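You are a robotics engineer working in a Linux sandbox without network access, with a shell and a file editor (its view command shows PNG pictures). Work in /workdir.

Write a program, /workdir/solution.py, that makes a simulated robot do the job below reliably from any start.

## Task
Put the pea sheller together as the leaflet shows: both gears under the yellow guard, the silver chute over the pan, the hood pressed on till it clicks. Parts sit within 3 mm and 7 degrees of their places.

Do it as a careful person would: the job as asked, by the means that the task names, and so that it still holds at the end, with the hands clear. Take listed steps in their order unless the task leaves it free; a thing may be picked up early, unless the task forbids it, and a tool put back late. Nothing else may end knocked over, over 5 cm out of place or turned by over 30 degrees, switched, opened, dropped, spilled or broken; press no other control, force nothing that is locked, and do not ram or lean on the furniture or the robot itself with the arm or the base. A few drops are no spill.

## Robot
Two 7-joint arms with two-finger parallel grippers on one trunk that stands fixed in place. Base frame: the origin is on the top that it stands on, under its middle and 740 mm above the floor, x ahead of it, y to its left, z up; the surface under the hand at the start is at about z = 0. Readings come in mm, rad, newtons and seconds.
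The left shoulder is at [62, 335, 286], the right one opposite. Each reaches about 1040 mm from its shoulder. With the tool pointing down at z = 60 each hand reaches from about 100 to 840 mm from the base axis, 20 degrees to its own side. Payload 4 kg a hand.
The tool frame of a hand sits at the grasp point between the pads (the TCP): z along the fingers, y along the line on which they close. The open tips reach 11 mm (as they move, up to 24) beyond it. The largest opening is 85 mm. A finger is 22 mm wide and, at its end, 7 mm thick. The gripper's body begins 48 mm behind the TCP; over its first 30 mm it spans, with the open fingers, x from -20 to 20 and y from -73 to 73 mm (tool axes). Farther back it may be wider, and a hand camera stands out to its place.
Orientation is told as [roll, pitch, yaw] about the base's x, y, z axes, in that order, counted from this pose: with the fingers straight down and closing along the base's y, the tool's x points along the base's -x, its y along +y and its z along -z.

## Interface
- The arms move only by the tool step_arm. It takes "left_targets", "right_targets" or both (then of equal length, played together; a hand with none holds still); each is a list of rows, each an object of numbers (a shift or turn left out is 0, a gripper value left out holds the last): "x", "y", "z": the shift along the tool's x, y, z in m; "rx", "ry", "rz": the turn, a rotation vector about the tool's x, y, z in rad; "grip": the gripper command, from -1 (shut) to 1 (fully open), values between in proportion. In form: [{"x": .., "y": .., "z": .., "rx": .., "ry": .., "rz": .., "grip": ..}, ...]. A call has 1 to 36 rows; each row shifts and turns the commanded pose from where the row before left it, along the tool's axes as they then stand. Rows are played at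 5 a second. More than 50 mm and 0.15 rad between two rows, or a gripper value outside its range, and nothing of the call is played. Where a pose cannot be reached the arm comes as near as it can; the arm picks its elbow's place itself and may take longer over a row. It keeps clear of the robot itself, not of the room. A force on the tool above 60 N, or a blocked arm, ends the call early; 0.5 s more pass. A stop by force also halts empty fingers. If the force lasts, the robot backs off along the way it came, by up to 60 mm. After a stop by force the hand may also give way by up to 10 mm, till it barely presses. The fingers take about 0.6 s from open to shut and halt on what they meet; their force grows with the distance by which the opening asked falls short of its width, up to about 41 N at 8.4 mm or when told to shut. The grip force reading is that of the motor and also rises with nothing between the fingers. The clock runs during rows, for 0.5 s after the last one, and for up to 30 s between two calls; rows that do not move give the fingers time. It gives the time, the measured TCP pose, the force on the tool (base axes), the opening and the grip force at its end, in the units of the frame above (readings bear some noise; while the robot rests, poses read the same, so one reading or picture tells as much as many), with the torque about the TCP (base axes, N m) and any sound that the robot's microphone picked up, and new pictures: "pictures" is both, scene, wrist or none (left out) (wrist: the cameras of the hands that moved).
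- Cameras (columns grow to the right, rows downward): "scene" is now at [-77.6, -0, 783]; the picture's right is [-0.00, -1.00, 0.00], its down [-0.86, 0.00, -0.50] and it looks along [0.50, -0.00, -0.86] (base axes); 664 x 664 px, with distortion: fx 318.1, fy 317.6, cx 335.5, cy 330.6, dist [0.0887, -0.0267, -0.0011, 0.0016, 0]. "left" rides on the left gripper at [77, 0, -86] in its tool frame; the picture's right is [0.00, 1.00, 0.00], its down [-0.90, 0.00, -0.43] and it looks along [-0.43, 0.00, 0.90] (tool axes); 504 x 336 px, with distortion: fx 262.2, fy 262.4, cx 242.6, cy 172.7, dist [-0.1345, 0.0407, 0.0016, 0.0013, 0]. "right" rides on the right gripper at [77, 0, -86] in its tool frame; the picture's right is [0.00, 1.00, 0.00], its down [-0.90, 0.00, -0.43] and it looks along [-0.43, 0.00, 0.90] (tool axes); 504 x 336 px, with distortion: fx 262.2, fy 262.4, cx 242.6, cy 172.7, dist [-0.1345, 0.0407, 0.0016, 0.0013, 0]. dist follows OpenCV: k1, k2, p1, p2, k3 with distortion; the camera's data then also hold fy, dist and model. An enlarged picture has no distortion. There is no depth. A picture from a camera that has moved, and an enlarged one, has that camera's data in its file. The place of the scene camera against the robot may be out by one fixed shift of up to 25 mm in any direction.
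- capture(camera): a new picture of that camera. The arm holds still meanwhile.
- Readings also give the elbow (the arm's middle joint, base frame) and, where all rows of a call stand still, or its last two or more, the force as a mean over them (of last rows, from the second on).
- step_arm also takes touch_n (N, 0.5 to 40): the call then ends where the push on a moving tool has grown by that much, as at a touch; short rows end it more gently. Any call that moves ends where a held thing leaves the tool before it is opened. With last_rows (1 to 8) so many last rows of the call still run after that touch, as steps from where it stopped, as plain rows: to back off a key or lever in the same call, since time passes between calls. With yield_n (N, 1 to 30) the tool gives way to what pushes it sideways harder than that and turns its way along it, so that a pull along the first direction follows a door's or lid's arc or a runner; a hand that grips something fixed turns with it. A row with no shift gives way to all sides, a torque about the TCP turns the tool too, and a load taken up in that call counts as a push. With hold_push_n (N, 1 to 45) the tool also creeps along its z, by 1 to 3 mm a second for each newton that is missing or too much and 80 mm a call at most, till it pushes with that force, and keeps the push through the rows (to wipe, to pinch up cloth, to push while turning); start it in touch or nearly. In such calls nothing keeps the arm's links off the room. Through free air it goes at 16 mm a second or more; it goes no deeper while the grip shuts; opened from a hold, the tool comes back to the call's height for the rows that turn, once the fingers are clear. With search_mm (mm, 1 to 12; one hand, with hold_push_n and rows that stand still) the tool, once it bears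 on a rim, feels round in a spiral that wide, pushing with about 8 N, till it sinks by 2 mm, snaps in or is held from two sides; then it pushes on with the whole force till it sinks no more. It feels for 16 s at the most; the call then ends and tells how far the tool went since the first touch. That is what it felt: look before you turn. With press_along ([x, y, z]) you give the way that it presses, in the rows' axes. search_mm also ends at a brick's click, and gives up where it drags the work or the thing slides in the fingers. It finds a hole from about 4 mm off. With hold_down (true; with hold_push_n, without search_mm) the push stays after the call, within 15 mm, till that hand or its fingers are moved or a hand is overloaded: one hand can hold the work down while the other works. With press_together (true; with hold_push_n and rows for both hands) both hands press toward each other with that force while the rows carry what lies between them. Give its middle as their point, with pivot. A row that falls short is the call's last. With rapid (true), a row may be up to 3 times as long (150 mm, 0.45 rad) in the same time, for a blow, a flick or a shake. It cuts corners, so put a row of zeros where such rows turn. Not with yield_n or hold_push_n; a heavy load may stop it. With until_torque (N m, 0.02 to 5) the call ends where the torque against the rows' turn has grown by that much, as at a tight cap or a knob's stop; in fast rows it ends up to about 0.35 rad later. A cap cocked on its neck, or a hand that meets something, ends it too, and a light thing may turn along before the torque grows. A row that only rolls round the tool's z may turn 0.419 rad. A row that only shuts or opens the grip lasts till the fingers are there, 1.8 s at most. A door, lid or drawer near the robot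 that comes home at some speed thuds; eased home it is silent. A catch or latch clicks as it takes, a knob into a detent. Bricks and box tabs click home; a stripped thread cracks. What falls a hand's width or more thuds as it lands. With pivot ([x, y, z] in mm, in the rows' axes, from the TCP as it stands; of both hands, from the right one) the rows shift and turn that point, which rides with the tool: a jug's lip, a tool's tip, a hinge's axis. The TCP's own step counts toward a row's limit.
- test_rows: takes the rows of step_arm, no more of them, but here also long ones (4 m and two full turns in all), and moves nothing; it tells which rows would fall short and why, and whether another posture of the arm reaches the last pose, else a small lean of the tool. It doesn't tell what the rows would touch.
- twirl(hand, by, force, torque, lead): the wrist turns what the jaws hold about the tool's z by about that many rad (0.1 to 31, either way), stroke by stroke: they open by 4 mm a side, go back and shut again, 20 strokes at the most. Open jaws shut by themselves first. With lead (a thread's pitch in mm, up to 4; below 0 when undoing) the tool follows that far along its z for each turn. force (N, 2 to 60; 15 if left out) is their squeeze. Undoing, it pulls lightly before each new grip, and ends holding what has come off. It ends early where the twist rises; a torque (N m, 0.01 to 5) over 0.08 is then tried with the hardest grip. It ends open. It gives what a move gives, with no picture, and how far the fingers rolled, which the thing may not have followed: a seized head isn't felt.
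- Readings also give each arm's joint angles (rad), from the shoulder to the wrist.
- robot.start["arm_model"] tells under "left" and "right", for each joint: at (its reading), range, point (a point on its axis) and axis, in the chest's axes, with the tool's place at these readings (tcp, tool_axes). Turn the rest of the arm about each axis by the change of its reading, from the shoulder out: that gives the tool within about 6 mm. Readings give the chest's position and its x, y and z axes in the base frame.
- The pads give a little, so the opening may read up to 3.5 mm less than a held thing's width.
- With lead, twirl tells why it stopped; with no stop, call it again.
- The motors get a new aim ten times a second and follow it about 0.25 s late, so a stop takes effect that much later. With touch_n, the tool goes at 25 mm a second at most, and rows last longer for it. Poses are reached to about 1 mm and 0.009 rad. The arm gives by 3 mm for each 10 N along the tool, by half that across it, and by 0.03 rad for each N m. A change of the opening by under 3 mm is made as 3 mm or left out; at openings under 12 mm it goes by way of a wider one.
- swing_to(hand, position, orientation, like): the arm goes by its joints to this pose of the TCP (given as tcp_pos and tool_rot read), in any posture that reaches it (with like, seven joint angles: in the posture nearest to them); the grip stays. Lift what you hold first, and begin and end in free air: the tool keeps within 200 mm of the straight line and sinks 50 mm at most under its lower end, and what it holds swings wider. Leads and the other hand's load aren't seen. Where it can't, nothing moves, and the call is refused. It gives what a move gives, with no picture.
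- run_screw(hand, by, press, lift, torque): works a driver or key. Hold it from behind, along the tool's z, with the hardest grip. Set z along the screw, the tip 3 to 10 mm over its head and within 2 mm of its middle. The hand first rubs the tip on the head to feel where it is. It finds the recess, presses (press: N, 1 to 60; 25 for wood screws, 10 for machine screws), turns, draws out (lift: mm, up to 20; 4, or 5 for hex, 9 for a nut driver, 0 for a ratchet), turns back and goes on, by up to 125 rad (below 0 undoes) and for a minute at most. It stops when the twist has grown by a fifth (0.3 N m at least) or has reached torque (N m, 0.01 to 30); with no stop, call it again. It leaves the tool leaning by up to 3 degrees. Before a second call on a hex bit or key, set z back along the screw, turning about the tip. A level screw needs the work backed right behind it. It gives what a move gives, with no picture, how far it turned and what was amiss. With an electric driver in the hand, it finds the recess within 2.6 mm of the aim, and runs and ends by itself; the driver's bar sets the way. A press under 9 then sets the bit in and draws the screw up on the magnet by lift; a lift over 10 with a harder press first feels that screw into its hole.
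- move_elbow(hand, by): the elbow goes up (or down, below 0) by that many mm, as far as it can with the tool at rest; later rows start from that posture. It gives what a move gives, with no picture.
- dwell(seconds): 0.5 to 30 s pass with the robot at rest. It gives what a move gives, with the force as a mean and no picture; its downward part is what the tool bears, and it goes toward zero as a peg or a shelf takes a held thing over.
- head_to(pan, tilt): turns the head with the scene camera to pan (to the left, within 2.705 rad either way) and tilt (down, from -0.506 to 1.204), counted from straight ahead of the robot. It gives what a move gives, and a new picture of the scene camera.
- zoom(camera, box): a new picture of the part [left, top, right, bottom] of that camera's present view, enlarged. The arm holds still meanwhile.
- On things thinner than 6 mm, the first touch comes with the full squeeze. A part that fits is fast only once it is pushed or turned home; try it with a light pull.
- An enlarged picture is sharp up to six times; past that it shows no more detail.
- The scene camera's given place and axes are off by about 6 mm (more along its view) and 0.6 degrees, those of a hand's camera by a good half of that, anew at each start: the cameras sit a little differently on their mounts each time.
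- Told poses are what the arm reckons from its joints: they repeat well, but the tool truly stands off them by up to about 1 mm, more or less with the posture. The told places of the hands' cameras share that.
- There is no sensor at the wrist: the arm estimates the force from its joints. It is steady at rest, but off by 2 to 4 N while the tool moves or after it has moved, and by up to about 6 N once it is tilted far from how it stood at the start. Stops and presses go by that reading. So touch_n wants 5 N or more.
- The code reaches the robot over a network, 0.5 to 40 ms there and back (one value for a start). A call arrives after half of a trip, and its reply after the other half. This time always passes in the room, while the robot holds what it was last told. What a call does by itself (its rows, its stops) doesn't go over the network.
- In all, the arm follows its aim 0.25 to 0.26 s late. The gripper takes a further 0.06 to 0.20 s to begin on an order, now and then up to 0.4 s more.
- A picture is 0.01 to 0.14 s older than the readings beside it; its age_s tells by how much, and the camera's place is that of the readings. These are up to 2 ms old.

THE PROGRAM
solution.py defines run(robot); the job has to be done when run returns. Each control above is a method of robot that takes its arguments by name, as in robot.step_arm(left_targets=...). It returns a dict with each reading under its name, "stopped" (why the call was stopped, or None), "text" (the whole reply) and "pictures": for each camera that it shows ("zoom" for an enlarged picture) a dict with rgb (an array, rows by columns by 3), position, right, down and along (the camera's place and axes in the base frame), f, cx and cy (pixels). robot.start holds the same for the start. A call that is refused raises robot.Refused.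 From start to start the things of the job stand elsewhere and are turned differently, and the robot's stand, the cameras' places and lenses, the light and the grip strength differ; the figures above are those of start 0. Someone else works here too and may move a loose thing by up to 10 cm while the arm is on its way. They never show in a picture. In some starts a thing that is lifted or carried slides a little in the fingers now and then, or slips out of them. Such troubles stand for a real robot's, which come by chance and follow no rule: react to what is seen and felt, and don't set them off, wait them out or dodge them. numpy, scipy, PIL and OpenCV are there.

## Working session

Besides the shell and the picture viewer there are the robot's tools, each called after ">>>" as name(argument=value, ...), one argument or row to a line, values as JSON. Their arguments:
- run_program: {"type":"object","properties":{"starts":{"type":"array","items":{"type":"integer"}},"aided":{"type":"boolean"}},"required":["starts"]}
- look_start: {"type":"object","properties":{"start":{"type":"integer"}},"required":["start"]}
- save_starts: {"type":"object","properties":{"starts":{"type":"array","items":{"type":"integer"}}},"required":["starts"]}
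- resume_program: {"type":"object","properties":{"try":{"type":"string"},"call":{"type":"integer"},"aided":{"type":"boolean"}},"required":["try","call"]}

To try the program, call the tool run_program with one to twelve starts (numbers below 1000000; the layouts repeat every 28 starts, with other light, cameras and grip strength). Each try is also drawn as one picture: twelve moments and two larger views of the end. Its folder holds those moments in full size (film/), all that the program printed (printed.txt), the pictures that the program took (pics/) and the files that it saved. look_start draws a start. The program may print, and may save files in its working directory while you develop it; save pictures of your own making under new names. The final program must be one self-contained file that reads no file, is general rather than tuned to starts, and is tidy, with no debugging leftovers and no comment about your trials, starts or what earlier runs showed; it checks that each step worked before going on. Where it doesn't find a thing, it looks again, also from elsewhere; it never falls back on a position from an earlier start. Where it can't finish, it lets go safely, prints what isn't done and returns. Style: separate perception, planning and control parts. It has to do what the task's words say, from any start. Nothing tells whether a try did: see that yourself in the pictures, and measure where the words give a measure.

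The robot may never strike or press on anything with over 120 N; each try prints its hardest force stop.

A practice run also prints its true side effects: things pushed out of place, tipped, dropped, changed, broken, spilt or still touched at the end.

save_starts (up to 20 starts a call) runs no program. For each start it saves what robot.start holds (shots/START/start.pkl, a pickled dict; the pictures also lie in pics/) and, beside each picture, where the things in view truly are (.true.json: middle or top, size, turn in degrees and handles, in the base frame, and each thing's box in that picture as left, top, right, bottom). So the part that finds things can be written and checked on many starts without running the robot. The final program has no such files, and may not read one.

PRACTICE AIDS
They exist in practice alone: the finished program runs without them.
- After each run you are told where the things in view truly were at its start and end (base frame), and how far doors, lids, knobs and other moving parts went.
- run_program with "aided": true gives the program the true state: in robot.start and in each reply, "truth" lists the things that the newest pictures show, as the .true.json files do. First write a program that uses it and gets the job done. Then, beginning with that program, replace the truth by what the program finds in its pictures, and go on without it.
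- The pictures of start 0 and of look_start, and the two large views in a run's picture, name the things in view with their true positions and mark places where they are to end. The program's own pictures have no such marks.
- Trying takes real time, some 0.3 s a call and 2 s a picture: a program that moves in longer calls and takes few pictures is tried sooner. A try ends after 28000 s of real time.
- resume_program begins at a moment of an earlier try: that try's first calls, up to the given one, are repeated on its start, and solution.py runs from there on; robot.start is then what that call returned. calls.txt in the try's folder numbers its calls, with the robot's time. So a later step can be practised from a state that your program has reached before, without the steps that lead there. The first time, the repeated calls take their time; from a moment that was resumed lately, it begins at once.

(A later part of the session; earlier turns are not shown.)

```bash
cd /workdir; cat src/60_job.py
```

```text
# =============================================================================================
# The job
# =============================================================================================

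class Setback(Exception):
    """Something went wrong that another attempt may mend."""


class Stuck(Exception):
    """The job can't go on."""


class Mover:
    """Takes the hands from place to place, and notices when that fails."""

    def __init__(self, rig, planner):
        self.rig, self.planner = rig, planner
        self.fall = None        # where a part was last lost from the fingers

    def check_load(self, arm):
        if arm.load and arm.width < arm.load.width - 4.2:
            name, arm.load, self.fall = arm.load.kind.name, None, arm.tool[:3, 3]
            raise Setback(f'the {name} slipped out of the fingers')

    def follow(self, arm, path, stride=47):
        arrived = self.rig.travel(arm, path, stride)
        if self.rig.blocked:
            self.planner.leeway = -12
        self.check_load(arm)
        if not arrived:
            raise Setback(f'the {arm.name} hand fell short of where it was sent')

    def try_going(self, arm, goals):
        """Go to the first of these poses to which there is a way; that pose, or None."""
        for goal in goals:
            path = self.planner.route(arm, goal)
            if path:
                self.follow(arm, path)
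                return goal
        return None

    def go(self, arm, *goals):
        """Go to one of these poses, if need be by way of home; that pose."""
        goal = self.try_going(arm, goals)
        if goal is None and not arm.at_home:
            self.park(arm)
            goal = self.try_going(arm, goals)
        if goal is None:
            raise Setback(f'the {arm.name} hand has no clear way')
        return goal

    def park(self, arm):
        if arm.at_home:
            return
        path = self.planner.way_home(arm)
        if not path:
            raise Setback(f'the {arm.name} hand has no clear way home')
        self.follow(arm, path)
        self.rig.settle(arm)
        self.check_load(arm)
        if not arm.at_home and self.try_going(arm, [arm.home]) is None:
            raise Setback(f'the {arm.name} arm could not swing home')

    def clear_way_for(self, arm):
        for other in self.rig.arms:
            if other is not arm:
                self.park(other)


class Scout:
    """Finds out where things are, and keeps the bench's record of them true."""

    def __init__(self, mover, cameras, bench):
        self.mover, self.planner, self.arms = mover, mover.planner, mover.rig.arms
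        self.cameras, self.bench = cameras, bench
        self.calibrated = []
        self.mirages = []       # the kind and the place of each sighting that a closer look disproved

    def in_reach(self, points):
        reach = np.min([np.linalg.norm(points[:, :2] - arm.chain.shoulder[:2], axis=1) for arm in self.arms], axis=0)
        return (reach < 1080) & (points[:, 0] > -80)

    def overview(self):
        for arm in self.arms:
            self.mover.park(arm)
        return self.cameras.overview()

    def first_views(self):
        """The table as the head sees it, and then as each hand does from high above."""
        yield self.overview()
        for arm in self.arms:
            self.mover.clear_way_for(arm)
            ahead = np.array([450, .3 * arm.chain.shoulder[1], 0])
            if self.mover.try_going(arm, self.planner.lookouts(arm, ahead, 520, [(1.6, 0), (.4, 0)])) is not None:
                yield self.cameras.all_round(arm)

    def find_frame(self):
        for view in self.first_views():
            self.find_leaflet(view)
            for frame in discover(view, {FRAME: 1}, lambda kind, points: self.in_reach(points)):
                self.bench.frame = Body(FRAME.shape, planar(*frame.pose[:2, 3], yaw_of(frame.pose)))
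                self.bench.ground += footprint(self.bench.frame)
                return True
        raise Setback('the frame is not in sight')

    def find_leaflet(self, view):
        at = discover_leaflet(view, self.in_reach)
        if at is not None:
            self.bench.loose = [thing for thing in self.bench.loose if thing.kind is not LEAFLET]
            self.bench.loose.append(Thing(LEAFLET.shape, planar(*at[:2, 3], yaw_of(at)), 8, LEAFLET))

    def circle(self, arm, body, **options):
        """Views of a body from up to four sides."""
        self.mover.clear_way_for(arm)
        for bearing, tilt in ((.5, 0), (1.6, .3), (2.7, -.2), (3.8, .1)):
            middle = apply(body.pose, 72 * Z)
            bearings = itertools.product((bearing, bearing - .35, bearing + .35), (tilt, tilt - .3, tilt + .3))
            if self.mover.try_going(arm, self.planner.lookouts(arm, middle, 290, bearings)) is not None:
                yield self.cameras.close_up(arm, [middle], 135, **options)

    def calibrate(self, arm):
        """Look at the frame from all sides, to learn where it is and how the hand's camera sits on its mount."""
        frame, views = self.bench.frame, []
        for view in self.circle(arm, frame, but=frame):
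            views.append(view)
            if not self.calibrated and len(views) == 1:
                seen = locate_near(views[0], FRAME, frame.pose, 50)
                if seen.score < SURE:
                    views.clear()
                    continue
                correction = planar(*seen.pose[:2, 3], yaw_of(seen.pose)) @ inverse(frame.pose)
                for body in self.bench.bodies():
                    body.pose = correction @ body.pose
        spread = (2, 2, .3, .002, .002, .003) if self.calibrated else (6, 6, .3, .002, .002, .03)
        at, error, score = calibrate(views, frame.pose, spread) if len(views) > 1 else (None, None, 0)
        if score < SURE:
            raise Setback(f"the {arm.name} hand's camera could not be checked against the frame")
        self.cameras.errors[arm.name] = self.cameras.errors[arm.name] @ error
        if not self.calibrated:
            frame.pose = at
        arm.correct((frame.pose - at)[:3, 3])
        self.calibrated.append(arm)
        return True

    def correct_overview(self, view):
        """Correct the scene camera's pose by where it shows the frame."""
        frame = self.bench.frame.pose
        view.hiders += self.bench.seated
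        seen = locate_near(view, FRAME, frame, 50)
        if seen.score > SURE - .15:
            error = inverse(view.camera) @ frame @ inverse(seen.pose) @ view.camera
            self.cameras.errors['scene'] = self.cameras.errors['scene'] @ error
            view.camera = view.camera @ error
        view.hiders.append(Body(FRAME.shape, frame, 2))

    def take_stock(self, view):
        """Check the known things against a view, and look in it for those that are missing."""
        fixed, things, claims = view.hiders, list(self.bench.loose), []
        for thing in things:
            view.hiders = fixed + [other for other in things if other is not thing]
            seen = thing.kind is not LEAFLET and refine(view, thing.shape, thing.pose, lying_spread(thing.kind), 3)
            if seen and seen.shown > .6:
                self.bench.loose.remove(thing)
                if seen.score > SURE - .08:
                    claims.append((thing.kind, replace(seen, pose=thing.pose, score=seen.score + .08)))
        view.hiders = fixed + [Body(thing.shape, thing.pose, max(4, thing.blur)) for thing in self.bench.loose]
        for kinds in ((REST,), PARTS):
            self.look_for(view, kinds, claims=[claim for claim in claims if claim[0] in kinds])

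    def look_for(self, view, kinds, floor=0.0, **options):
        def allowed(kind, points):
            fooled = sum(np.linalg.norm(points[:, :2] - spot[:2], axis=1) < 25
                         for other, spot in self.mirages if other is kind)
            return (fooled < 2) & self.in_reach(points) & (self.bench.on_board(points) == (floor > 0))
        for thing in discover(view, {kind: self.bench.missing(kind) for kind in kinds}, allowed, floor, **options):
            self.bench.add(thing.kind, thing.pose)

    def survey(self):
        view = self.overview()
        self.correct_overview(view)
        self.find_leaflet(view)
        self.take_stock(view)
        return view

    def search(self, view, kinds, looks):
        """Find the missing parts of these kinds, lying in any way: in an overview, and then with the hands'
        cameras, first at hidden places and where one fell."""
        grid = np.stack(np.meshgrid(np.arange(0, 1060, 30.), np.arange(-600, 500, 30.), 20.), axis=-1).reshape(-1, 3)
        grid = grid[self.in_reach(grid) & (self.bench.within_table(grid) > -110)]
        grid = grid[[min(body.clearance(point[None]) for body in view.hiders) > 0 for point in grid]]
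        need = np.where(view.shows(grid), .1, 1)
        if self.mover.fall is not None:
            need *= .05 + np.exp(-np.sum((grid - self.mover.fall)[:, :2] ** 2, axis=1) / 220 ** 2)
        for looks_left in range(looks, -1, -1):
            for floor in (0, BOARD_TOP):
                self.look_for(view, kinds, floor, anyhow=True)
            if not any(self.bench.missing(kind) for kind in kinds):
                return
            if looks_left:
                arm, seen = self.go_looking(grid, need)
                need[seen] *= .15
                view = self.cameras.all_round(arm)
                view.hiders += [self.bench.frame, *self.bench.seated]
                self.take_stock(view)
        self.mirages.clear()

    def go_looking(self, grid, need):
        """Take a hand to where it sees the most of the points that need a look; the arm, and those points."""
        options, bodies = [], self.bench.bodies() + [Body(HEAD_POST, np.eye(4))] + [arm.foot for arm in self.arms]
        for arm, target in itertools.product(self.arms, thinned(grid[need > .5 * need.max()], 12)):
            for tool in self.planner.lookouts(arm, target, 330, [(.4, 0), (1.6, 0), (3.1, 0), (3.1, .6)]):
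                local = apply(inverse(tool @ arm.mount), grid)
                seen = np.all(np.abs(local[:, :2]) < local[:, 2:] * (.75, .45), axis=1) & (local[:, 2] < 520)
                if self.planner.strain(arm, tool) < np.inf and seen.any():
                    seen[seen] = in_sight(grid[seen], apply(tool, arm.mount[:3, 3]), bodies)
                    options.append((need[seen].sum(), arm, tool, seen))
        for _, arm, tool, seen in sorted(options, key=lambda option: -option[0]):
            self.mover.clear_way_for(arm)
            if self.mover.try_going(arm, [tool]) is not None:
                return arm, seen
        raise Setback('there is nowhere left to look from')

    def look_closely(self, arm, thing):
        """Find a thing exactly, from a hand that stands before it."""
        kind = thing.kind
        view = self.cameras.close_up(arm, apply(thing.pose, kind.shape.verts), 24, but=thing)
        seen = locate_near(view, kind, thing.pose, 20)
        if seen.score < SURE + .08 or not kind.lies_ready(seen.pose):
            other = locate_lying(view, kind, thing.centre, 24, kind.downs, BOARD_TOP * self.bench.on_board(thing.centre))
            seen = max(seen, other, key=lambda sighting: likelihood(kind, sighting))
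        if seen.score < SURE:
            self.bench.loose.remove(thing)
            self.mirages.append((kind, thing.centre))
            raise Setback(f'the {kind.name} is not where it was seen')
        thing.pose = seen.pose

    def check_grip(self, arm, also=()):
        """See how the part sits in the fingers; the view in which that was seen, with some other points."""
        load = arm.load
        view = self.cameras.close_up(arm, np.vstack([apply(arm.held().pose, load.kind.shape.verts), *also]), 14)
        seen = locate_held(view, load.kind, arm.tool, load.grip)
        if seen.score < SURE - .1:
            raise Setback(f'the {load.kind.name} is not seen in the fingers')
        load.grip = inverse(arm.tool) @ seen.pose
        view.hiders.append(arm.held())
        return view

    def check_aim(self, arm, step):
        """See the held part and its seat in one picture, and correct the arm's reckoning by it."""
        frame = self.bench.frame
        seat = apply(frame.pose, step.seat)
        view = self.check_grip(arm, [seat + 45 * way for way in (X, -X, Y, -Y)])
        view.hiders.remove(frame)
        seen = refine(view, FRAME.shape, frame.pose, (1.5, 1.5, .4, .002, .002, .003), 2.6)
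        if seen.shown > .1 and seen.score > SURE * ramp(seen.shown, .05, .3):
            arm.correct(seat - apply(seen.pose, step.seat))

    def face(self, arm, points, but=None):
        """Take a hand to where its camera sees the most of these points."""
        bodies, bearings = self.bench.bodies(but), itertools.product(np.arange(8) * np.pi / 4, (0, .35, -.35))
        tools = self.planner.lookouts(arm, points.mean(0), 230, bearings)
        self.mover.clear_way_for(arm)
        self.mover.go(arm, *sorted(tools, key=lambda at: -in_sight(points, apply(at, arm.mount[:3, 3]), bodies).sum()))

    def inspect(self, thing):
        """Find a thing and its neighbours exactly, with whichever hand gets a view of them."""
        for arm in sorted(self.arms, key=lambda arm: abs(np.linalg.norm(thing.centre - arm.chain.shoulder) - 600)):
            try:
                self.face(arm, apply(thing.pose, thinned(thing.shape.points, 150)), but=thing)
            except Setback:
                continue
            self.look_closely(arm, thing)
            view = self.cameras.close_up(arm, [thing.centre], ELBOW_ROOM)
            for other in self.bench.loose:
                if other.kind is not LEAFLET and 0 < np.linalg.norm(other.centre - thing.centre) < ELBOW_ROOM:
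                    view.hiders.remove(other)
                    seen = locate_near(view, other.kind, other.pose, 10)
                    other.pose = seen.pose if seen.score > CLEAR else other.pose
                    view.hiders.append(other)
            return

    def check_seat(self, arm, step, felt):
        """Whether a step's part is in its seat; one that is caught above it counts as loose again. If it was
        just 'felt' to go home, the first look is from where the hand is, and that decides what pictures can't."""
        seat, shape = self.bench.seat(step), step.kind.shape
        for from_here in (True, False) if felt else (False,):
            if not from_here:
                self.face(arm, apply(seat, thinned(shape.points, 150)))
            seen = locate_seated(self.cameras.close_up(arm, apply(seat, shape.verts), 20), step.kind, seat)
            home = np.linalg.norm(apply(seen.pose, shape.middle) - apply(seat, shape.middle)) < 4.5
            if home and seen.score > (SURE - .08 if felt else CLEAR - .03):
                break
        else:
            if seen.score > SURE + .15:
                self.bench.add(step.kind, seen.pose)
            if seen.score > SURE + .15 or not felt:
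                return False
        self.bench.seated.append(thing_at(step.kind, seat))
        return True

    def check_still_seated(self, arm, step):
        """Look whether a part that only stands in a low rim has been knocked out of it."""
        thing = self.bench.sitter(step)
        self.face(arm, apply(thing.pose, thinned(thing.shape.points, 150)), but=thing)
        view = self.cameras.close_up(arm, apply(thing.pose, thing.shape.verts), 35, but=thing)
        seen = locate_knocked(view, thing.kind, thing.pose)
        askew = gap_between(seen.pose, thing.pose) > 3 or angle_between(seen.pose, thing.pose) > .06
        if askew and seen.score > SURE + .05:
            self.bench.unseat(step, seen.pose)
        elif seen.score < SURE - .1 and seen.shown > .4:
            self.bench.seated.remove(thing)


class Job:
    """Handles the parts, step by step."""

    def __init__(self, robot):
        self.rig = Rig(robot)
        self.arms = self.rig.arms
        self.bench = Bench(self.arms)
        self.planner = Planner(self.arms, self.bench, self.rig.reaches)
        self.mover = Mover(self.rig, self.planner)
        self.scout = Scout(self.mover, Cameras(self.rig, self.bench), self.bench)
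        self.carriers = {}      # for each step, the arm that last set out for its seat
        self.checked_fall = None

    def approach(self, plan, things):
        """Bring a hand before one of these things and find it exactly; how 'plan' goes on from there, if at all."""
        for _ in range(4):
            transfer = plan(things)
            if transfer is None:
                return None
            arm, things = transfer.arm, [transfer.thing]
            self.mover.clear_way_for(arm)
            self.rig.open_to(arm, transfer.opening)
            self.mover.follow(arm, transfer.path)
            self.scout.look_closely(arm, transfer.thing)
            transfer = plan(things)
            if transfer and transfer.arm is arm and len(transfer.path) == 1:
                return transfer
        return None

    def next_move(self, step):
        """Stand ready to take a step's part or, if it can't be come at, to take a neighbour out of its way."""
        known, plan = self.bench.known(step.kind), functools.partial(self.planner.transfer, step)
        things = [thing for thing in known if self.bench.on_board(thing.centre)] or known
        transfer = self.approach(plan, things)
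        if not transfer:
            self.scout.inspect(things[0])
            transfer = self.approach(plan, things)
        if not transfer:
            neighbours = [other for other in self.bench.loose if other is not things[0] and other.kind in PARTS
                          and np.linalg.norm(other.centre - things[0].centre) < ELBOW_ROOM + other.shape.radius / 2]
            transfer = self.approach(functools.partial(self.planner.clearing, things[0]), neighbours)
        if not transfer:
            raise Setback(f'there is no way to take the {step.kind.name}')
        return transfer

    def pick(self, transfer):
        arm, thing, grasp = transfer.arm, transfer.thing, transfer.grasp
        tool, width = thing.pose @ grasp.closing, grasp.pinch.width
        self.rig.open_to(arm, transfer.opening)
        self.mover.follow(arm, [backed(tool, LOOK_BACK - 15)], 30)
        if not self.rig.feel(arm, tool, 5, 8):
            self.rig.travel(arm, [backed(tool, LOOK_BACK)], 15)
            raise Setback(f'the fingers touched something at the {thing.kind.name}')
        self.rig.set_jaws(arm, max(width - thing.kind.squeeze, .3))
        if not width - 4 < arm.width < width + 2.5:
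            self.rig.set_jaws(arm, transfer.opening)
            self.rig.travel(arm, [backed(tool, LOOK_BACK)], 15)
            raise Setback(f'the fingers did not close on the {thing.kind.name}')
        self.bench.take(thing)
        arm.load = Load(thing.kind, inverse(grasp.held), width)
        self.mover.follow(arm, [shifted(arm.tool, shift) for shift in transfer.lift], 10)

    def release(self, arm, spare, *retreat):
        """Open by that much, and go through these poses."""
        self.rig.set_jaws(arm, arm.load.width + spare)
        arm.load = None
        self.rig.travel(arm, list(retreat), 20)

    def lay_down(self, arm, spot):
        kind = arm.load.kind
        self.mover.go(arm, shifted(spot.release @ inverse(arm.load.grip), 25 * Z))
        with contextlib.suppress(Setback):
            self.scout.check_grip(arm)
        tool = spot.release @ inverse(arm.load.grip)
        if angle_between(tool, arm.tool) < .5 and height_of(tool, arm.load.width) > -5:
            self.mover.follow(arm, [shifted(tool, 15 * Z)], 20)
        lowest = min(apply(arm.held().pose, kind.shape.verts)[:, 2].min() + 1, height_of(arm.tool, arm.load.width) - 1)
        self.rig.feel(arm, shifted(arm.tool, -Z * lowest), 3, 7)
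        self.mover.check_load(arm)
        self.release(arm, 20, backed(arm.tool, 30), shifted(backed(arm.tool, 30), 35 * Z))
        self.bench.add(kind, spot.rest)

    def put_back(self, arm):
        """Lay down what the hand holds, wherever there is room."""
        spot = self.planner.way_down(arm)
        if not spot:
            self.mover.park(arm)
            spot = self.planner.way_down(arm)
        if not spot:
            raise Setback(f'there is no room to lay the {arm.load.kind.name} down')
        self.lay_down(arm, spot)

    def line_up(self, arm, step):
        """Hold the part right over its seat; the tool's pose when the part is seated."""
        hover = Z * (step.mouth + HOVER - step.seat[2])
        for _ in range(5):
            self.scout.check_aim(arm, step)
            held = inverse(arm.load.grip)
            target = min(self.planner.seat_poses(step), key=lambda at: angle_between(at @ held, arm.tool))
            if step.kind in (CRANK, PLAIN):
                roll = rotvec_of((target @ held)[:3, :3] @ arm.tool[:3, :3].T) @ target[:3, 0]
                target = target @ pose(rotation=turn(-X * roll))
            tool = target @ held
            if not self.planner.can_seat(arm, step, target, held, arm.load.width, 0):
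                raise Setback(f'the {step.kind.name} sits badly in the fingers')
            if gap_between(shifted(tool, hover), arm.tool) < 5 and angle_between(tool, arm.tool) < .07:
                return tool
            self.mover.go(arm, shifted(tool, hover))
        raise Setback(f"the {step.kind.name} won't keep still in the fingers")

    def lower(self, arm, step, tool):
        """Lower the part by feel; whether it got down to its seat."""
        def short():
            self.mover.check_load(arm)
            return arm.tool[2, 3] - tool[2, 3] - step.drop > 2.5
        self.rig.feel(arm, shifted(tool, Z * (step.drop or -1)), 3.5, 11)
        for _ in range(2):
            if short() and not step.drop:
                self.rig.probe(arm)
        return not short()

    def insert(self, arm, step, target):
        depth = step.mouth - step.seat[2]
        self.mover.go(arm, shifted(target @ inverse(arm.load.grip), Z * (depth + HOVER)))
        for offset in ((0, 0), (0, 0), (1.2, 0), (-1.2, 0)):
            tool = shifted(self.line_up(arm, step), self.bench.frame.pose[:3, :2] @ offset)
            self.mover.follow(arm, [shifted(tool, Z * (depth + 4))], 8)
            if self.lower(arm, step, tool):
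                return self.release(arm, 8, shifted(arm.tool, 15 * Z), shifted(arm.tool, max(depth + 35, 60) * Z))
            self.mover.follow(arm, [shifted(arm.tool, Z * (depth + HOVER - (arm.tool - tool)[2, 3]))], 10)
        raise Setback(f"the {step.kind.name} doesn't go down into its seat")

    def place(self, step):
        """Take a part to its seat, or to a better place on the table; whether it is then seated."""
        carrier = self.carriers.get(step)
        if carrier and self.bench.missing(step.kind) and self.scout.check_seat(carrier, step, False):
            return True
        if self.bench.missing(step.kind):
            self.scout.search(self.scout.survey(), [step.kind], 10)
        if not self.bench.known(step.kind):
            raise Setback(f'no {step.kind.name} is to be found')
        transfer = self.next_move(step)
        self.pick(transfer)
        if transfer.laying:
            self.lay_down(transfer.arm, transfer.laying)
            return False
        self.carriers[step], self.rig.heard = transfer.arm, ''
        self.insert(transfer.arm, step, transfer.target)
        if not self.scout.check_seat(transfer.arm, step, True):
            raise Setback(f'the {step.kind.name} is caught above its seat')
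        return True

    def press_home(self, step):
        """Press on the hood's handle with shut fingertips, harder and harder, until it clicks."""
        arm, frame = min(self.arms, key=lambda arm: arm.at_home), self.bench.frame.pose
        top = apply(frame, step.seat + Z * (HOOD.shape.hi[2] + tip_reach(0)))
        tools = [pose(top + 25 * Z, frame[:3, :3] @ turn(Z * k * np.pi / 2) @ TOOL_DOWN) for k in range(4)]
        self.rig.set_jaws(arm, 0)
        above = self.mover.go(arm, *sorted(tools, key=lambda tool: abs(spin_between(arm.tool, tool))))
        self.rig.feel(arm, shifted(above, -28 * Z), 3, 6)
        if abs(arm.tool[2, 3] - top[2]) < 4:
            for newtons in (15, 25, 35, 45):
                if not self.rig.heard_click():
                    self.rig.press(arm, newtons)
            if not self.rig.heard_click():
                self.rig.play(arm, between(arm.aim, shifted(arm.aim, -4.5 * Z), 1))
        self.rig.travel(arm, [shifted(arm.tool, 85 * Z)], 15)
        self.rig.set_jaws(arm, 50)
        if not self.rig.heard_click():
            self.bench.unseat(step, self.bench.seat(step))
            raise Setback('the hood did not click')

    def attempt(self, step):
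        """Make one move toward doing a step, or an earlier one that has come undone; whether all these are done."""
        undone = [other for other in STEPS[:STEPS.index(step) + 1] if not self.bench.sitter(other)]
        if undone and not (self.place(undone[0]) and len(undone) == 1):
            return False
        if step.kind is HOOD and not self.rig.heard_click():
            self.press_home(step)
        return True

    def recover(self):
        for arm in self.arms:
            if arm.load:
                self.put_back(arm)
        if self.mover.fall is not None and self.mover.fall is not self.checked_fall:
            self.checked_fall, arm = self.mover.fall, min(self.arms, key=lambda arm: arm.at_home)
            for step in STEPS:
                thing = self.bench.sitter(step)
                if thing and step.kind in (PAN, GUARD) and np.linalg.norm((thing.centre - self.mover.fall)[:2]) < 220:
                    self.scout.check_still_seated(arm, step)
        if self.scout.calibrated:
            self.scout.survey()

    def persist(self, tries, action, *arguments):
        """Repeat an action until it says that it is done, recovering from setbacks."""
        trouble = None
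        for _ in range(tries):
            try:
                if trouble:
                    self.recover()
                trouble = None
                if action(*arguments):
                    return
            except Setback as setback:
                print(f'Setback: {setback}.')
                trouble = setback
        raise Stuck(trouble or 'it takes too many moves')

    def prepare(self):
        self.persist(2, self.scout.find_frame)
        for arm in self.arms:
            self.persist(3, self.scout.calibrate, arm)
        with contextlib.suppress(Setback):
            self.scout.search(self.scout.survey(), PARTS, 4)

    def fit(self, step):
        self.persist(12, self.attempt, step)

    def wind_up(self):
        """Lay down whatever is still held, and take the hands away."""
        for arm in sorted(self.arms, key=lambda arm: arm.at_home):
            for _ in range(3):
                with contextlib.suppress(Setback):
                    if arm.load:
                        self.put_back(arm)
                    self.mover.park(arm)


def run(robot):
    job, steps = Job(robot), list(STEPS)
    try:
        job.prepare()
        while steps:
            job.fit(steps[0])
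            steps.pop(0)
    except Stuck as trouble:
        print(f'Stopped, as {trouble}. Not in place:', ', '.join(step.kind.name for step in steps))
    job.wind_up()
    if not steps:
        print('The pea sheller is put together, and its hood has clicked.')
```

```bash
cd /workdir; cat src/30_perception.py
```

```text
# =============================================================================================
# Perception: finding the drawings in pictures
# =============================================================================================

SURE = .5       # the score from which a sighting counts
CLEAR = .63     # and from which there is no need to look for a better one


def ramp(value, zero, one):
    return np.clip((value - zero) / (one - zero), 0, 1)


def hues_of(rgb):
    """Logarithms of red against green, of blue against green and of the brightness. Glare cuts green off."""
    red, green, blue = np.moveaxis(rgb.astype(np.float32) + 4, -1, 0)
    return np.log(np.array([red / green, (blue / green) ** (1 + ramp(green, 250, 258)), (red + green + blue) / 3]))


def quartered(image):
    return cv2.resize(image, None, fx=1 / 4, fy=1 / 4, interpolation=cv2.INTER_AREA)


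def grey(red, blue):
    return ramp(np.abs(red), .3, .18) * ramp(np.abs(blue + .04), .34, .22)


PAINTS = {
    'red': lambda red, blue, light: ramp(red, .2, .45) * ramp(red + blue, -.05, .2),
    'green': lambda red, blue, light: ramp(red, .06, -.06) * ramp(blue + .2 * red, .02, -.08),
    'yellow': lambda red, blue, light: ramp(blue, -.12, -.3) * ramp(np.abs(red - .33), .45, .3) * ramp(light, -1.5, -1),
    'bronze': lambda red, blue, light: ramp(blue + 1.3 * red, -.1, -.25) * ramp(red, -.1, 0) * ramp(light, -1.5, -1),
    'wood': lambda red, blue, light: ramp(blue, -.1, -.22) * ramp(red, -.02, .08) * ramp(red, .7, .5),
    'white': lambda red, blue, light: grey(red, blue) * ramp(light, -1.1, -.6),
    'silver': lambda red, blue, light: grey(red, blue),
    'shade': lambda red, blue, light: np.ones_like(light),
    'black': lambda red, blue, light: grey(red, blue) * ramp(light, -.1, -.45),
}


class View:
    """A picture without distortion, the camera that took it, and the known bodies in it."""

    def __init__(self, rgb, f, middle, camera, hiders=(), light=None):
        self.rgb, self.f, self.middle, self.camera = rgb, f, np.array(middle, float), camera
        self.hiders = list(hiders)
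        self.light = np.median(hues_of(rgb[::8, ::8])[2]) if light is None else light
        self._paints = {}

    @property
    def eye(self):
        return self.camera[:3, 3]

    def pixels(self, points):
        local = apply(inverse(self.camera), points)
        return local[..., :2] / np.maximum(local[..., 2:], 1) * self.f + self.middle

    def points_at(self, pixels, on, normal=Z):
        """Where the pixels' rays meet the plane through the point 'on'."""
        rays = np.insert((pixels - self.middle) / self.f, 2, 1, axis=-1) @ self.camera[:3, :3].T
        return self.eye + rays * np.abs(((on - self.eye) @ normal) / (rays @ normal))[..., None]

    def grain(self, point):
        """Millimetres per pixel at a point."""
        return apply(inverse(self.camera), point)[2] / self.f

    def crop(self, point, radius, grain):
        """The view round a point, resampled to that many millimetres per pixel."""
        scale, half = self.grain(point) / grain, int(radius / grain)
        shift = half - self.pixels(point) * scale
        source = cv2.GaussianBlur(self.rgb, (0, 0), .45 / scale) if scale < .7 else self.rgb
        rgb = cv2.warpAffine(source, np.c_[np.eye(2) * scale, shift], (2 * half + 1,) * 2,
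                             borderMode=cv2.BORDER_REPLICATE)
        return View(rgb, self.f * scale, self.middle * scale + shift, self.camera, self.hiders, self.light)

    def shows(self, points):
        """Which points lie in the picture with nothing before them."""
        pixels = self.pixels(points)
        shown = np.all((pixels > 2) & (pixels < np.array(self.rgb.shape[1::-1]) - 3), axis=1)
        return shown & in_sight(points, self.eye, self.hiders)

    def tones(self):
        return cv2.GaussianBlur((255 * (self.rgb / 255) ** .7).astype(np.float32), (0, 0), .8)

    def hues(self):
        return hues_of(cv2.GaussianBlur(self.rgb, (0, 0), 1))

    def paint(self, name):
        """How well each pixel goes with a colour."""
        if name not in self._paints:
            self._paints[name] = PAINTS[name](self.hues[0], self.hues[1], self.hues[2] - self.light)
        return self._paints[name]

    def slopes(self):
        return [cv2.Sobel(self.tones, cv2.CV_32F, *order) / 8 for order in ((1, 0), (0, 1))]

    def texture(self):
        """The products xx, yy and xy of the sharp edges' unit normals, at a quarter of the size."""
        right, down = self.slopes
        products = np.stack([np.sum(a * b, axis=2) for a, b in ((right, right), (down, down), (right, down))], axis=2)
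        power = products[..., :1] + products[..., 1:2] + 1e-6
        return quartered(products / power * ramp(np.sqrt(power), 5, 14))

    def strokes(self):
        """For eight directions, how surely an edge that faces that way runs through or near each pixel."""
        right, down = self.slopes
        maps = []
        for angle in np.arange(8) * np.pi / 8:
            c, s = np.float32(np.cos(angle)), np.float32(np.sin(angle))
            across, along = np.linalg.norm(c * right + s * down, axis=2), np.linalg.norm(c * down - s * right, axis=2)
            line = np.zeros((3, 3), np.uint8)
            line[1 + round(s), 1 + round(c)] = line[1 - round(s), 1 - round(c)] = 1
            ridge = ramp(across - along, 1, 6) * (across >= cv2.dilate(across, line))
            maps.append(np.maximum.reduce([weight * cv2.dilate(ridge, np.ones((size, size), np.uint8))
                                           for size, weight in ((1, 1), (3, .75), (5, .25))]))
        return np.array(maps)


def in_sight(points, eye, bodies):
    """Which points none of the bodies hides from the eye."""
    shown = np.ones(len(points), bool)
    rays = points - eye
    for body in bodies:
        nearest = np.clip(rays @ (body.centre - eye) / np.sum(rays * rays, axis=1), 0, 1)
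        test = shown & (np.linalg.norm(eye + rays * nearest[:, None] - body.centre, axis=1) < body.shape.radius)
        if test.any():
            shown[test] = ~body.hides(points[test], eye, body.blur)
    return shown


def facing_of(across):
    """To which of the eight directions of strokes these directions in a picture belong."""
    return np.round(np.arctan2(across[..., 1], across[..., 0]) * 8 / np.pi).astype(int) % 8


def outline(view, shape, at, most):
    """The edge points of a shape that a view shows, their pixels, the directions across the edges there,
    and what share they are of all that face the camera."""
    points, tangents = shape.edges_seen(apply(inverse(at), view.eye), most)
    shown = view.shows(apply(at, points))
    pixels = view.pixels(apply(at, points[shown]))
    along = unit(view.pixels(apply(at, points[shown] + .5 * tangents[shown])) - pixels)
    return points[shown], pixels, along[:, ::-1] * (-1, 1), shown.sum() / max(len(shown), 1)


def painted(view, shape, at, most):
    """For each colour of a shape, the pixels at which a view should show it."""
    points, paints = shape.skin_seen(apply(inverse(at), view.eye), most)
    points = apply(at, points)
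    shown = view.shows(points)
    pixels = np.round(view.pixels(points)).astype(int)
    groups = {name: pixels[shown & (paints == name)] for name in shape.paints}
    return {name: group for name, group in groups.items() if len(group) > 3}


def nearest_edges(view, pixels, across, reach):
    """How far across each pixel the best edge within reach lies, and how clear it is."""
    steps = np.arange(-reach - 2, reach + 3)
    lines = pixels[:, None] + across[:, None] * steps[:, None]
    profile = 0
    for side in range(-2, 3):
        at = (lines + side * across[:, None, ::-1] * (1, -1)).astype(np.float32)
        profile += cv2.remap(view.tones, at[..., 0], at[..., 1], cv2.INTER_LINEAR, borderMode=cv2.BORDER_REPLICATE) / 5
    slope = np.linalg.norm(profile[:, 2:] - profile[:, :-2], axis=2) / 2
    middle = slope[:, 1:-1]
    peaks = (middle >= slope[:, :-2]) & (middle > slope[:, 2:]) & (middle > 2)
    merit = peaks * np.sqrt(middle) * np.exp(-.5 * (steps[2:-2] / (.6 * reach)) ** 2)
    rows, best = np.arange(len(pixels)), merit.argmax(axis=1)
    before, peak, after = (slope[rows, best + k] for k in range(3))
    offsets = steps[2:-2][best] + .5 * (before - after) / np.minimum(before - 2 * peak + after, -1e-6)
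    found = merit[rows, best] > 0
    return np.where(found, offsets, 0), found * np.minimum(peak / 8, 1)


def adjust(shape, views, placing, spread, reaches, start=0):
    """The unknowns x that best lay the shape, at the pose placing(x, view), onto the edges in all views.
    The unknowns are expected near zero, within their spread."""
    spread = np.array(spread, float)
    x = np.zeros(len(spread)) + start
    for reach in reaches:
        matches, weights, scales = [], [], []
        for view in views:
            at = placing(x, view)
            points, pixels, across, _ = outline(view, shape, at, 900)
            if len(points):
                span = max(2, int(reach / view.grain(apply(at, shape.middle))))
                offsets, clearness = nearest_edges(view, pixels, across, span)
                matches.append((view, points, pixels + across * offsets[:, None], across))
                weights.append(clearness)
                scales.append(np.full(len(points), .4 * span))
        if not matches:
            break

        def misses(trial):
            return np.concatenate([np.sum((view.pixels(apply(placing(trial, view), points)) - targets) * across, axis=1)
                                   for view, points, targets, across in matches])
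        miss, weights, scales = misses(x), np.concatenate(weights), np.concatenate(scales)
        slopes = np.array([(misses(x + probe / 1000) - miss) * 1000 for probe in np.diag(spread)]).T
        step = np.zeros(len(x))
        for _ in range(6):
            trusted = slopes.T * weights / (1 + ((miss + slopes @ step) / scales) ** 2) ** 2 / 2
            step = np.linalg.solve(trusted @ slopes + np.eye(len(x)), -trusted @ miss - x / spread)
        x = x + step * spread
    return x


@dataclass(eq=False)
class Sighting:
    pose: np.ndarray
    score: float = 0.0
    shown: float = 0.0      # the share of its outline that nothing hides
    colours: int = 0        # how many of its colours could be checked


def score_of(seen):
    return seen.score


def judge(view, shape, at):
    """How well a shape at a pose accounts for what the view shows there."""
    _, pixels, across, shown = outline(view, shape, at, 600)
    spots = painted(view, shape, at, 80)
    colours = [view.paint(name)[spots[name][:, 1], spots[name][:, 0]].mean() for name in spots]
    if len(pixels) < 12 or not colours:
        return Sighting(at)
    slack = np.hypot(.7, .35 / view.grain(apply(at, shape.middle)))
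    offsets, clearness = nearest_edges(view, pixels, across, int(2 * slack + 1))
    edges = np.mean(ramp(clearness, .1, .6) * np.exp(-.5 * (offsets / slack) ** 2))
    return Sighting(at, edges * ramp(min(colours), 0, .65) * ramp(shown, .05, .3), shown, len(set(spots) - {'shade'}))


def refine(view, shape, guess, spread, reach, axes=np.eye(3)):
    """Fit a shape that is near a guess; spread bounds the shifts and turns of its middle in the given axes."""
    pivot = pose(apply(guess, shape.middle), axes)
    rest = inverse(pivot) @ guess
    finest = np.clip(2.5 * view.grain(pivot[:3, 3]), .5, reach)
    x = adjust(shape, [view], lambda x, _: pivot @ nudge(x) @ rest, spread, np.geomspace(reach, finest, 6))
    return judge(view, shape, pivot @ nudge(x) @ rest)


def polished(view, shape, seen, spread, axes):
    """A middling sighting, or a better one next to it: the two edges of a thin wall are easily mistaken."""
    for _ in range(2):
        if not .4 < seen.score < .85:
            break
        hops = np.array(list(itertools.product((-1, 0, 1), repeat=2))) * np.minimum(spread[:2], 1.6) @ axes.T[:2]
        better = max((refine(view, shape, shifted(seen.pose, hop), spread, 1.2, axes) for hop in hops), key=score_of)
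        if better.score < seen.score + .04:
            break
        seen = better
    return seen


def coarse_grain(shape):
    return max(.75, shape.radius / 40)


def turn_steps(shape, span):
    """Angles up to span either way, close enough together for a search."""
    count = int(np.ceil(span * shape.radius / (2.8 * coarse_grain(shape))))
    return np.arange(-count, count + 1) * span / max(count, 1)


def locate(view, shape, guesses, reach, spread, axes=np.eye(3)):
    """The best sighting of a shape within reach (across and down the picture) of any of the guesses, which
    share about one middle. They are slid in the plane of the first two axes; the best few are then fitted."""
    middle, grain = apply(guesses[0], shape.middle), coarse_grain(shape)
    size = np.linalg.norm(shape.verts - shape.middle, axis=1).max()
    patch = view.crop(middle, 1.3 * size + np.max(reach) + 6 * grain, grain)
    span = (np.ones(2) * reach / grain).astype(int)

    def slide(maps, pixels, *first):
        windows = sliding_window_view(maps, 2 * span[::-1] + 1, axis=(-2, -1))
        column, row = np.clip(np.round(pixels).astype(int) - span, 0, len(patch.rgb) - 2 * span - 1).T
        return windows[(*first, row, column)].sum(axis=0) / (len(pixels) + 4)
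    ranked = []
    for guess in guesses:
        _, pixels, across, _ = outline(patch, shape, guess, 260)
        colours = [slide(patch.paint(name), spots) for name, spots in painted(patch, shape, guess, 40).items()]
        if len(pixels) > 10 and colours:
            merit = slide(patch.strokes, pixels, facing_of(across)) * (.3 + np.mean(colours, axis=0))
            shift = np.array(np.unravel_index(merit.argmax(), merit.shape)[::-1]) - span
            start = apply(guess, shape.middle)
            moved = patch.points_at(patch.pixels(start) + shift, start, axes[:, 2]) - start
            ranked.append((merit.max(), shifted(guess, moved)))
    ranked.sort(key=lambda entry: -entry[0])
    best, tried = Sighting(guesses[0]), []
    for merit, guess in ranked:
        if len(tried) == 4 or merit < max(.3, .82 * ranked[0][0]):
            break
        if all(angle_between(guess, other) > .2 or gap_between(guess, other) > 3 * grain for other in tried):
            tried.append(guess)
            best = max(best, refine(view, shape, guess, spread, 2.8 * grain, axes), key=score_of)
    return polished(view, shape, best, spread, axes) if view.grain(middle) < .6 else best


def lying_spread(kind):
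    """How far a thing may be off its resting pose: rollers may lean on something, and the frame is first seen
    by a camera whose height is still in doubt."""
    if kind is FRAME:
        return 15, 15, 15, .0003, .0003, .2
    return (10, 10, 4, .06, .06, .2) if kind in (PLAIN, CRANK) else (10, 10, .5, .005, .005, .2)


def grounded(view, kind, seen):
    """A sighting, slid along the line of sight onto the table or the board if it all but rests there."""
    down, twin = kind.down_of(seen.pose)
    middle = apply(seen.pose, kind.shape.middle)
    level = turned_about(seen.pose, middle, rotvec_of(rotation_between(twin[:3, :3] @ down, -Z)))
    lift = min(np.array([0, BOARD_TOP]) - apply(level, kind.shape.verts)[:, 2].min(), key=abs)
    if kind is FRAME or abs(lift) > 5 or angle_between(level, seen.pose) > .09:
        return seen
    ray = middle - view.eye
    level = shifted(level, ray * lift / ray[2])
    return replace(seen, pose=level) if judge(view, kind.shape, level).score > seen.score - .2 else seen


def likelihood(kind, seen):
    """What speaks for a sighting against others: a good fit, of much of a big thing, that lies in a usual way."""
    fullness = .15 * seen.colours + .3 * seen.shown + .2 * np.log(kind.shape.radius / 40)
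    return seen.score * (.6 + fullness) - .14 * (not kind.lies_ready(seen.pose))


def likeliest(view, kind, sightings):
    return grounded(view, kind, max(sightings, key=functools.partial(likelihood, kind)))


def locate_lying(view, kind, point, reach, downs, floor):
    """Look for a kind of thing near a point, lying any way round with one of these sides down."""
    sightings = []
    for _, group in itertools.groupby(downs, lambda down: tuple(down) if kind.readiness(down) > .99 else None):
        guesses = []
        for down in group:
            alike = sum(down @ twin[:3, :3] @ down > .99 for twin in kind.twins)
            middle = view.points_at(view.pixels(point), apply(kind.resting(down, 0, 0, 0, floor), kind.shape.middle))
            guesses += [kind.resting(down, *middle[:2], yaw, floor)
                        for yaw in turn_steps(kind.shape, np.pi / alike)[1:]]
        sightings.append(locate(view, kind.shape, guesses, reach, lying_spread(kind)))
    return likeliest(view, kind, sightings)


def blobs(view, kind, floor, allowed, most):
    """Points over a floor where the view shows unexplained corners in a kind's colour, the likeliest first."""
    shape = kind.shape
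    height = apply(kind.resting(kind.downs[0], 0, 0, 0, floor), shape.middle)
    grain = view.grain(view.points_at(np.array(view.rgb.shape[1::-1]) / 2, height))
    size = min(shape.step * np.sqrt(shape.paints[shape.paint].sum()), 1.2 * shape.radius) / grain / 4
    colour, texture = quartered(view.paint(shape.paint)), view.texture
    rows, columns = np.nonzero(cv2.dilate(texture.sum(axis=2), np.ones((9, 9), np.uint8)) > .05)
    points = view.points_at(np.c_[columns, rows] * 4 + 1.5, Z * (floor + 3))
    free = np.zeros_like(colour)
    free[rows, columns] = allowed(points) & in_sight(points, view.eye, view.hiders)
    xx, yy, xy = np.moveaxis(cv2.GaussianBlur(texture * free[..., None], (0, 0), size / 2), -1, 0)
    corners = np.maximum(xx + yy - np.hypot(xx - yy, 2 * xy), 0)
    likely = np.sqrt(corners * size) * cv2.GaussianBlur(colour * free, (0, 0), size / 2.5)
    peaks = (likely >= cv2.dilate(likely, np.ones((int(size) | 3,) * 2, np.uint8))) & (likely > .12)
    rows, columns = np.nonzero(peaks)
    order = np.argsort(-likely[rows, columns])[:most]
    return view.points_at(np.c_[columns, rows][order] * 4 + 1.5, height)


def overlap(view, *pair):
    """Whether two bodies would take up much the same place in a view."""
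    return any(other.hides(2 * apply(one.pose, thinned(one.shape.skin, 150)) - view.eye, view.eye, 2).mean() > .5
               for one, other in (pair, pair[::-1]))


def discover(view, wanted, allowed, floor=0.0, anyhow=False, claims=()):
    """The wanted things that a view shows, up to so many of each kind, lying as they usually do or 'anyhow'.
    Where several kinds fit one thing the fullest fit has it; 'claims' are earlier sightings that compete for it."""
    wanted, claims, hiders, tried, found = dict(wanted), list(claims), view.hiders, [], []

    def scan(kind):
        downs = [down for down in kind.downs if anyhow or kind.readiness(down) > .99]
        for point in blobs(view, kind, floor, functools.partial(allowed, kind), wanted[kind] + 5):
            if sum(other is kind and seen.score > CLEAR and seen.shown > .75 for other, seen in claims) >= wanted[kind]:
                return
            if all(other is not kind or np.linalg.norm(point - spot) > 6 for other, spot in tried):
                tried.append((kind, point))
                claims.append((kind, locate_lying(view, kind, point, 7 + .45 * kind.shape.radius, downs, floor)))

    for least in (CLEAR, CLEAR, SURE, SURE):
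        for kind in wanted:
            if wanted[kind] > sum(other is kind and seen.score > least for other, seen in claims):
                scan(kind)
        for kind, seen in sorted(claims, key=lambda claim: -likelihood(*claim)):
            thing = Thing(kind.shape, seen.pose, 3, kind)
            if wanted[kind] > 0 and seen.score + .05 * seen.colours > least + .05:
                claims.remove((kind, seen))
                if not any(overlap(view, thing, other) for other in found):
                    wanted[kind] -= 1
                    found.append(thing)
        view.hiders = hiders + found
    return found


def discover_leaflet(view, allowed):
    """The leaflet's pose, or None. Its sheet is found as a patch of printed paper, and then fitted by its border."""
    blank = cv2.morphologyEx(cv2.blur(view.rgb, (3, 3)), cv2.MORPH_CLOSE, np.ones((35, 35), np.uint8))
    red, blue, light = hues_of(quartered(blank))
    ink = cv2.GaussianBlur(ramp(light - hues_of(quartered(view.rgb))[2], .05, .15), (0, 0), 4)
    bright = ramp(light - np.percentile(light, 99), -.4, -.2) * ramp(light - view.light, .1, .3)
    paper = np.pad(grey(red, blue) * bright * ramp(ink, .03, .15), 1)
    corners = LEAFLET.shape.prisms[0].verts[[0, 1, 4]]
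    across, up = (grid.reshape(-1, 1) for grid in np.meshgrid(*[np.linspace(-.06, 1.06, 10)] * 2))
    sheet = corners[0] + across * (corners[2] - corners[0]) + up * (corners[1] - corners[0])
    inside = ((np.abs(across - .5) < .5) & (np.abs(up - .5) < .5))[:, 0]
    weights = np.where(inside, 1 / inside.sum(), -1 / (~inside).sum())

    def paper_at(points):
        column, row = np.moveaxis(np.clip(view.pixels(points) / 4 + 1, 0, np.array(paper.shape[::-1]) - 1), -1, 0)
        return paper[row.astype(int), column.astype(int)]
    spots = np.stack(np.meshgrid(np.arange(0, 1100, 15.), np.arange(-800, 800, 15.), 0.), axis=-1).reshape(-1, 3)
    spots = spots[allowed(spots) & (paper_at(spots + Z * sheet[:, 2].mean()) > .3)]
    if not len(spots):
        return None
    yaws = np.arange(90) * np.pi / 45
    merits = np.array([paper_at(spots[:, None] + apply(planar(0, 0, yaw), sheet)) @ weights for yaw in yaws])
    if merits.max() < .6:
        return None
    yaw, spot = np.unravel_index(merits.argmax(), merits.shape)
    blank = View(blank, view.f, view.middle, view.camera, view.hiders, view.light)
    return refine(blank, LEAFLET.shape, planar(*spots[spot, :2], yaws[yaw]), (15, 15, .1, 3e-4, 3e-4, .05), 14).pose


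def lookalikes(kind, at):
    """The pose, and those that a poor view may have taken for it."""
    if kind is GUARD:
        return [at, at @ pose(kind.shape.centre) @ HALF_TURN @ pose(-kind.shape.centre)]
    if kind is CRANK:
        return [at, at @ pose(rotation=turn(X * (np.pi + np.sign(at[2, 1]) * .164)))]
    return [at]


def turned_about(at, point, rotvec):
    return pose(point, turn(rotvec)) @ pose(-point) @ at


def locate_near(view, kind, at, reach):
    """Look for a lying thing that was last seen at a pose."""
    middle = apply(at, kind.shape.middle)
    guesses = [[turned_about(alike, middle, Z * yaw) for yaw in turn_steps(kind.shape, .3)]
               for alike in lookalikes(kind, at)]
    return likeliest(view, kind, [locate(view, kind.shape, group, reach, lying_spread(kind)) for group in guesses])


def locate_held(view, kind, tool, grip):
    """Look for a part between the pads, where it may have slid or swung since it was at 'grip' in the tool's axes."""
    axes, pads = tool[:3, :3], apply(tool, 16 * Z)
    alikes = lookalikes(kind, tool @ grip) if kind is GUARD else [tool @ grip]

    def within(swing, slides):
        guesses = [shifted(turned_about(alike, pads, axes[:, 1] * angle), axes[:, 2] * slide)
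                   for alike in alikes for angle in turn_steps(kind.shape, swing) for slide in slides]
        return locate(view, kind.shape, guesses, (1.5, 4 + 14 * swing), (3, .4, 3, .015, .1, .015), axes)
    still = refine(view, kind.shape, tool @ grip, (3, .4, 3, .015, .03, .015), 2, axes)
    near, far = within(.07, (0, 2)), within(.45, (0, -3, 3, 6, 9))
    return max(near, far, still, key=lambda seen: seen.score - .02 * (seen is not near)
               - .3 * min(angle_between(seen.pose, alike) for alike in alikes))


def locate_seated(view, kind, seat):
    """Look for a part at its seat or, if it isn't plainly there, caught above it. A crank may still be swinging."""
    shape = PLAIN.shape if kind is CRANK else kind.shape
    spread = (1, 1, 1, .02, .02, .02)
    home = refine(view, shape, seat, spread, 2)
    caught = locate(view, shape, [shifted(seat, Z * height) for height in range(4, 65, 4)], 3, spread)
    return caught if caught.score > home.score + .15 else home


def locate_knocked(view, kind, seat):
    """Look for a part at its seat or, if it isn't plainly there, riding up on the seat's rim."""
    home, middle = refine(view, kind.shape, seat, (1, 1, 1, .02, .02, .02), 2), apply(seat, kind.shape.middle)
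    tilts = itertools.product((-.2, -.1, 0, .1, .2), repeat=3)
    guesses = [shifted(turned_about(seat, middle, tilt), 4 * Z) for tilt in tilts]
    knocked = locate(view, kind.shape, guesses, 15, (5, 5, 4, .1, .1, .1))
    return knocked if knocked.score > home.score + .08 else home


@functools.cache
def aspects(shape):
    """Directions all round a shape and, for each, what shows from there: points on edges, the edges' directions,
    and points in the shape's own colour. The points count from its middle."""
    heights, angles = np.linspace(-.995, .995, 200), 2.4 * np.arange(200)
    directions = np.c_[np.c_[np.cos(angles), np.sin(angles)] * np.sqrt(1 - heights ** 2)[:, None], heights]
    table = []
    for eye in shape.middle + 280 * directions:
        (points, tangents), (skin, paints) = shape.edges_seen(eye, 400), shape.skin_seen(eye, 100)
        skin = np.vstack([skin[paints == shape.paint], shape.middle])
        table.append([rows[np.linspace(0, len(rows) - 1, count).astype(int)]
                      for rows, count in ((points - shape.middle, 72), (tangents, 72), (skin - shape.middle, 24))])
    return [np.array(column, np.float32) for column in (directions, *zip(*table))]


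def strange_strokes(view):
    """A view's strokes, without those that the known bodies account for."""
    known = np.zeros(view.strokes.shape, np.uint8)
    for body in view.hiders:
        rest = View(view.rgb, view.f, view.middle, view.camera, [b for b in view.hiders if b is not body], view.light)
        _, pixels, across, _ = outline(rest, body.shape, body.pose, 4000)
        known[(facing_of(across), *np.round(pixels).astype(int).T[::-1])] = 1
    known = np.array([cv2.dilate(layer, np.ones((5, 5), np.uint8)) for layer in known])
    return view.strokes * (1 - .7 * (known | np.roll(known, 1, axis=0) | np.roll(known, -1, axis=0)))


def merits(view, strokes, shape, places, rotations):
    """Roughly how well each of many poses of a shape, given by its middle and its rotation, goes with a view."""
    directions, edges, tangents, skin = aspects(shape)
    places = apply(inverse(view.camera), places).astype(np.float32)
    axes = (np.swapaxes(rotations, 1, 2) @ view.camera[:3, :3]).astype(np.float32)
    aspect = np.argmin((axes @ places[..., None])[..., 0] @ directions.T, axis=1)

    def at(points):
        local = points[aspect] @ axes + places[:, None]
        pixels = (local[..., :2] / local[..., 2:] * view.f + view.middle + .5).astype(int)
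        return tuple(np.moveaxis(np.clip(pixels, 0, np.array(view.rgb.shape[1::-1]) - 1), -1, 0)[::-1])
    facing = facing_of((tangents[aspect] @ axes)[..., 1::-1] * (-1, 1))
    return strokes[(facing, *at(edges))].mean(axis=1) * (.1 + view.paint(shape.paint)[at(skin)].mean(axis=1))


def calibrate(views, frame, spread):
    """The frame's pose, and the hand camera's error on its mount, from that camera's views of the frame."""
    spread, corners = np.r_[spread, 3.5, 3.5, 3.5, .008, .008, .008], thinned(FRAME.shape.verts, 20)
    rough = [(view, locate_near(view, FRAME, frame, 18)) for view in views]

    def placing(x, view):
        return view.camera @ inverse(nudge(x[6:])) @ inverse(view.camera) @ frame @ nudge(x[:6])

    def misses(x):
        gaps = [view.pixels(apply(placing(x, view), corners)) - view.pixels(apply(seen.pose, corners))
                for view, seen in rough if seen.score > SURE]
        return np.r_[np.ravel(gaps) / 3, x / spread]
    start = least_squares(misses, np.zeros(12), x_scale=spread).x
    x = adjust(FRAME.shape, views, placing, spread, (3, 2.5, 2, 1.5, 1, 1, .7), start)
    score = np.mean([judge(view, FRAME.shape, placing(x, view)).score for view in views])
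    return frame @ nudge(x[:6]), nudge(x[6:]), score


def stitched(tiles):
    """One view from enlarged pictures that a camera took from one place."""
    f = max(tile.f for tile in tiles)
    corners = [(np.array([(0, 0), tile.rgb.shape[1::-1]]) - tile.middle) * f / tile.f for tile in tiles]
    lo, hi = np.min(corners, axis=(0, 1)), np.max(corners, axis=(0, 1))
    rgb = np.zeros((*(hi - lo).astype(int)[::-1], 3), np.uint8)
    for tile in tiles:
        scale = f / tile.f
        cv2.warpAffine(tile.rgb, np.c_[np.eye(2) * scale, -lo - scale * tile.middle], rgb.shape[1::-1], rgb,
                       cv2.INTER_CUBIC, cv2.BORDER_TRANSPARENT)
    return View(rgb, f, -lo, tiles[0].camera, tiles[0].hiders)
```

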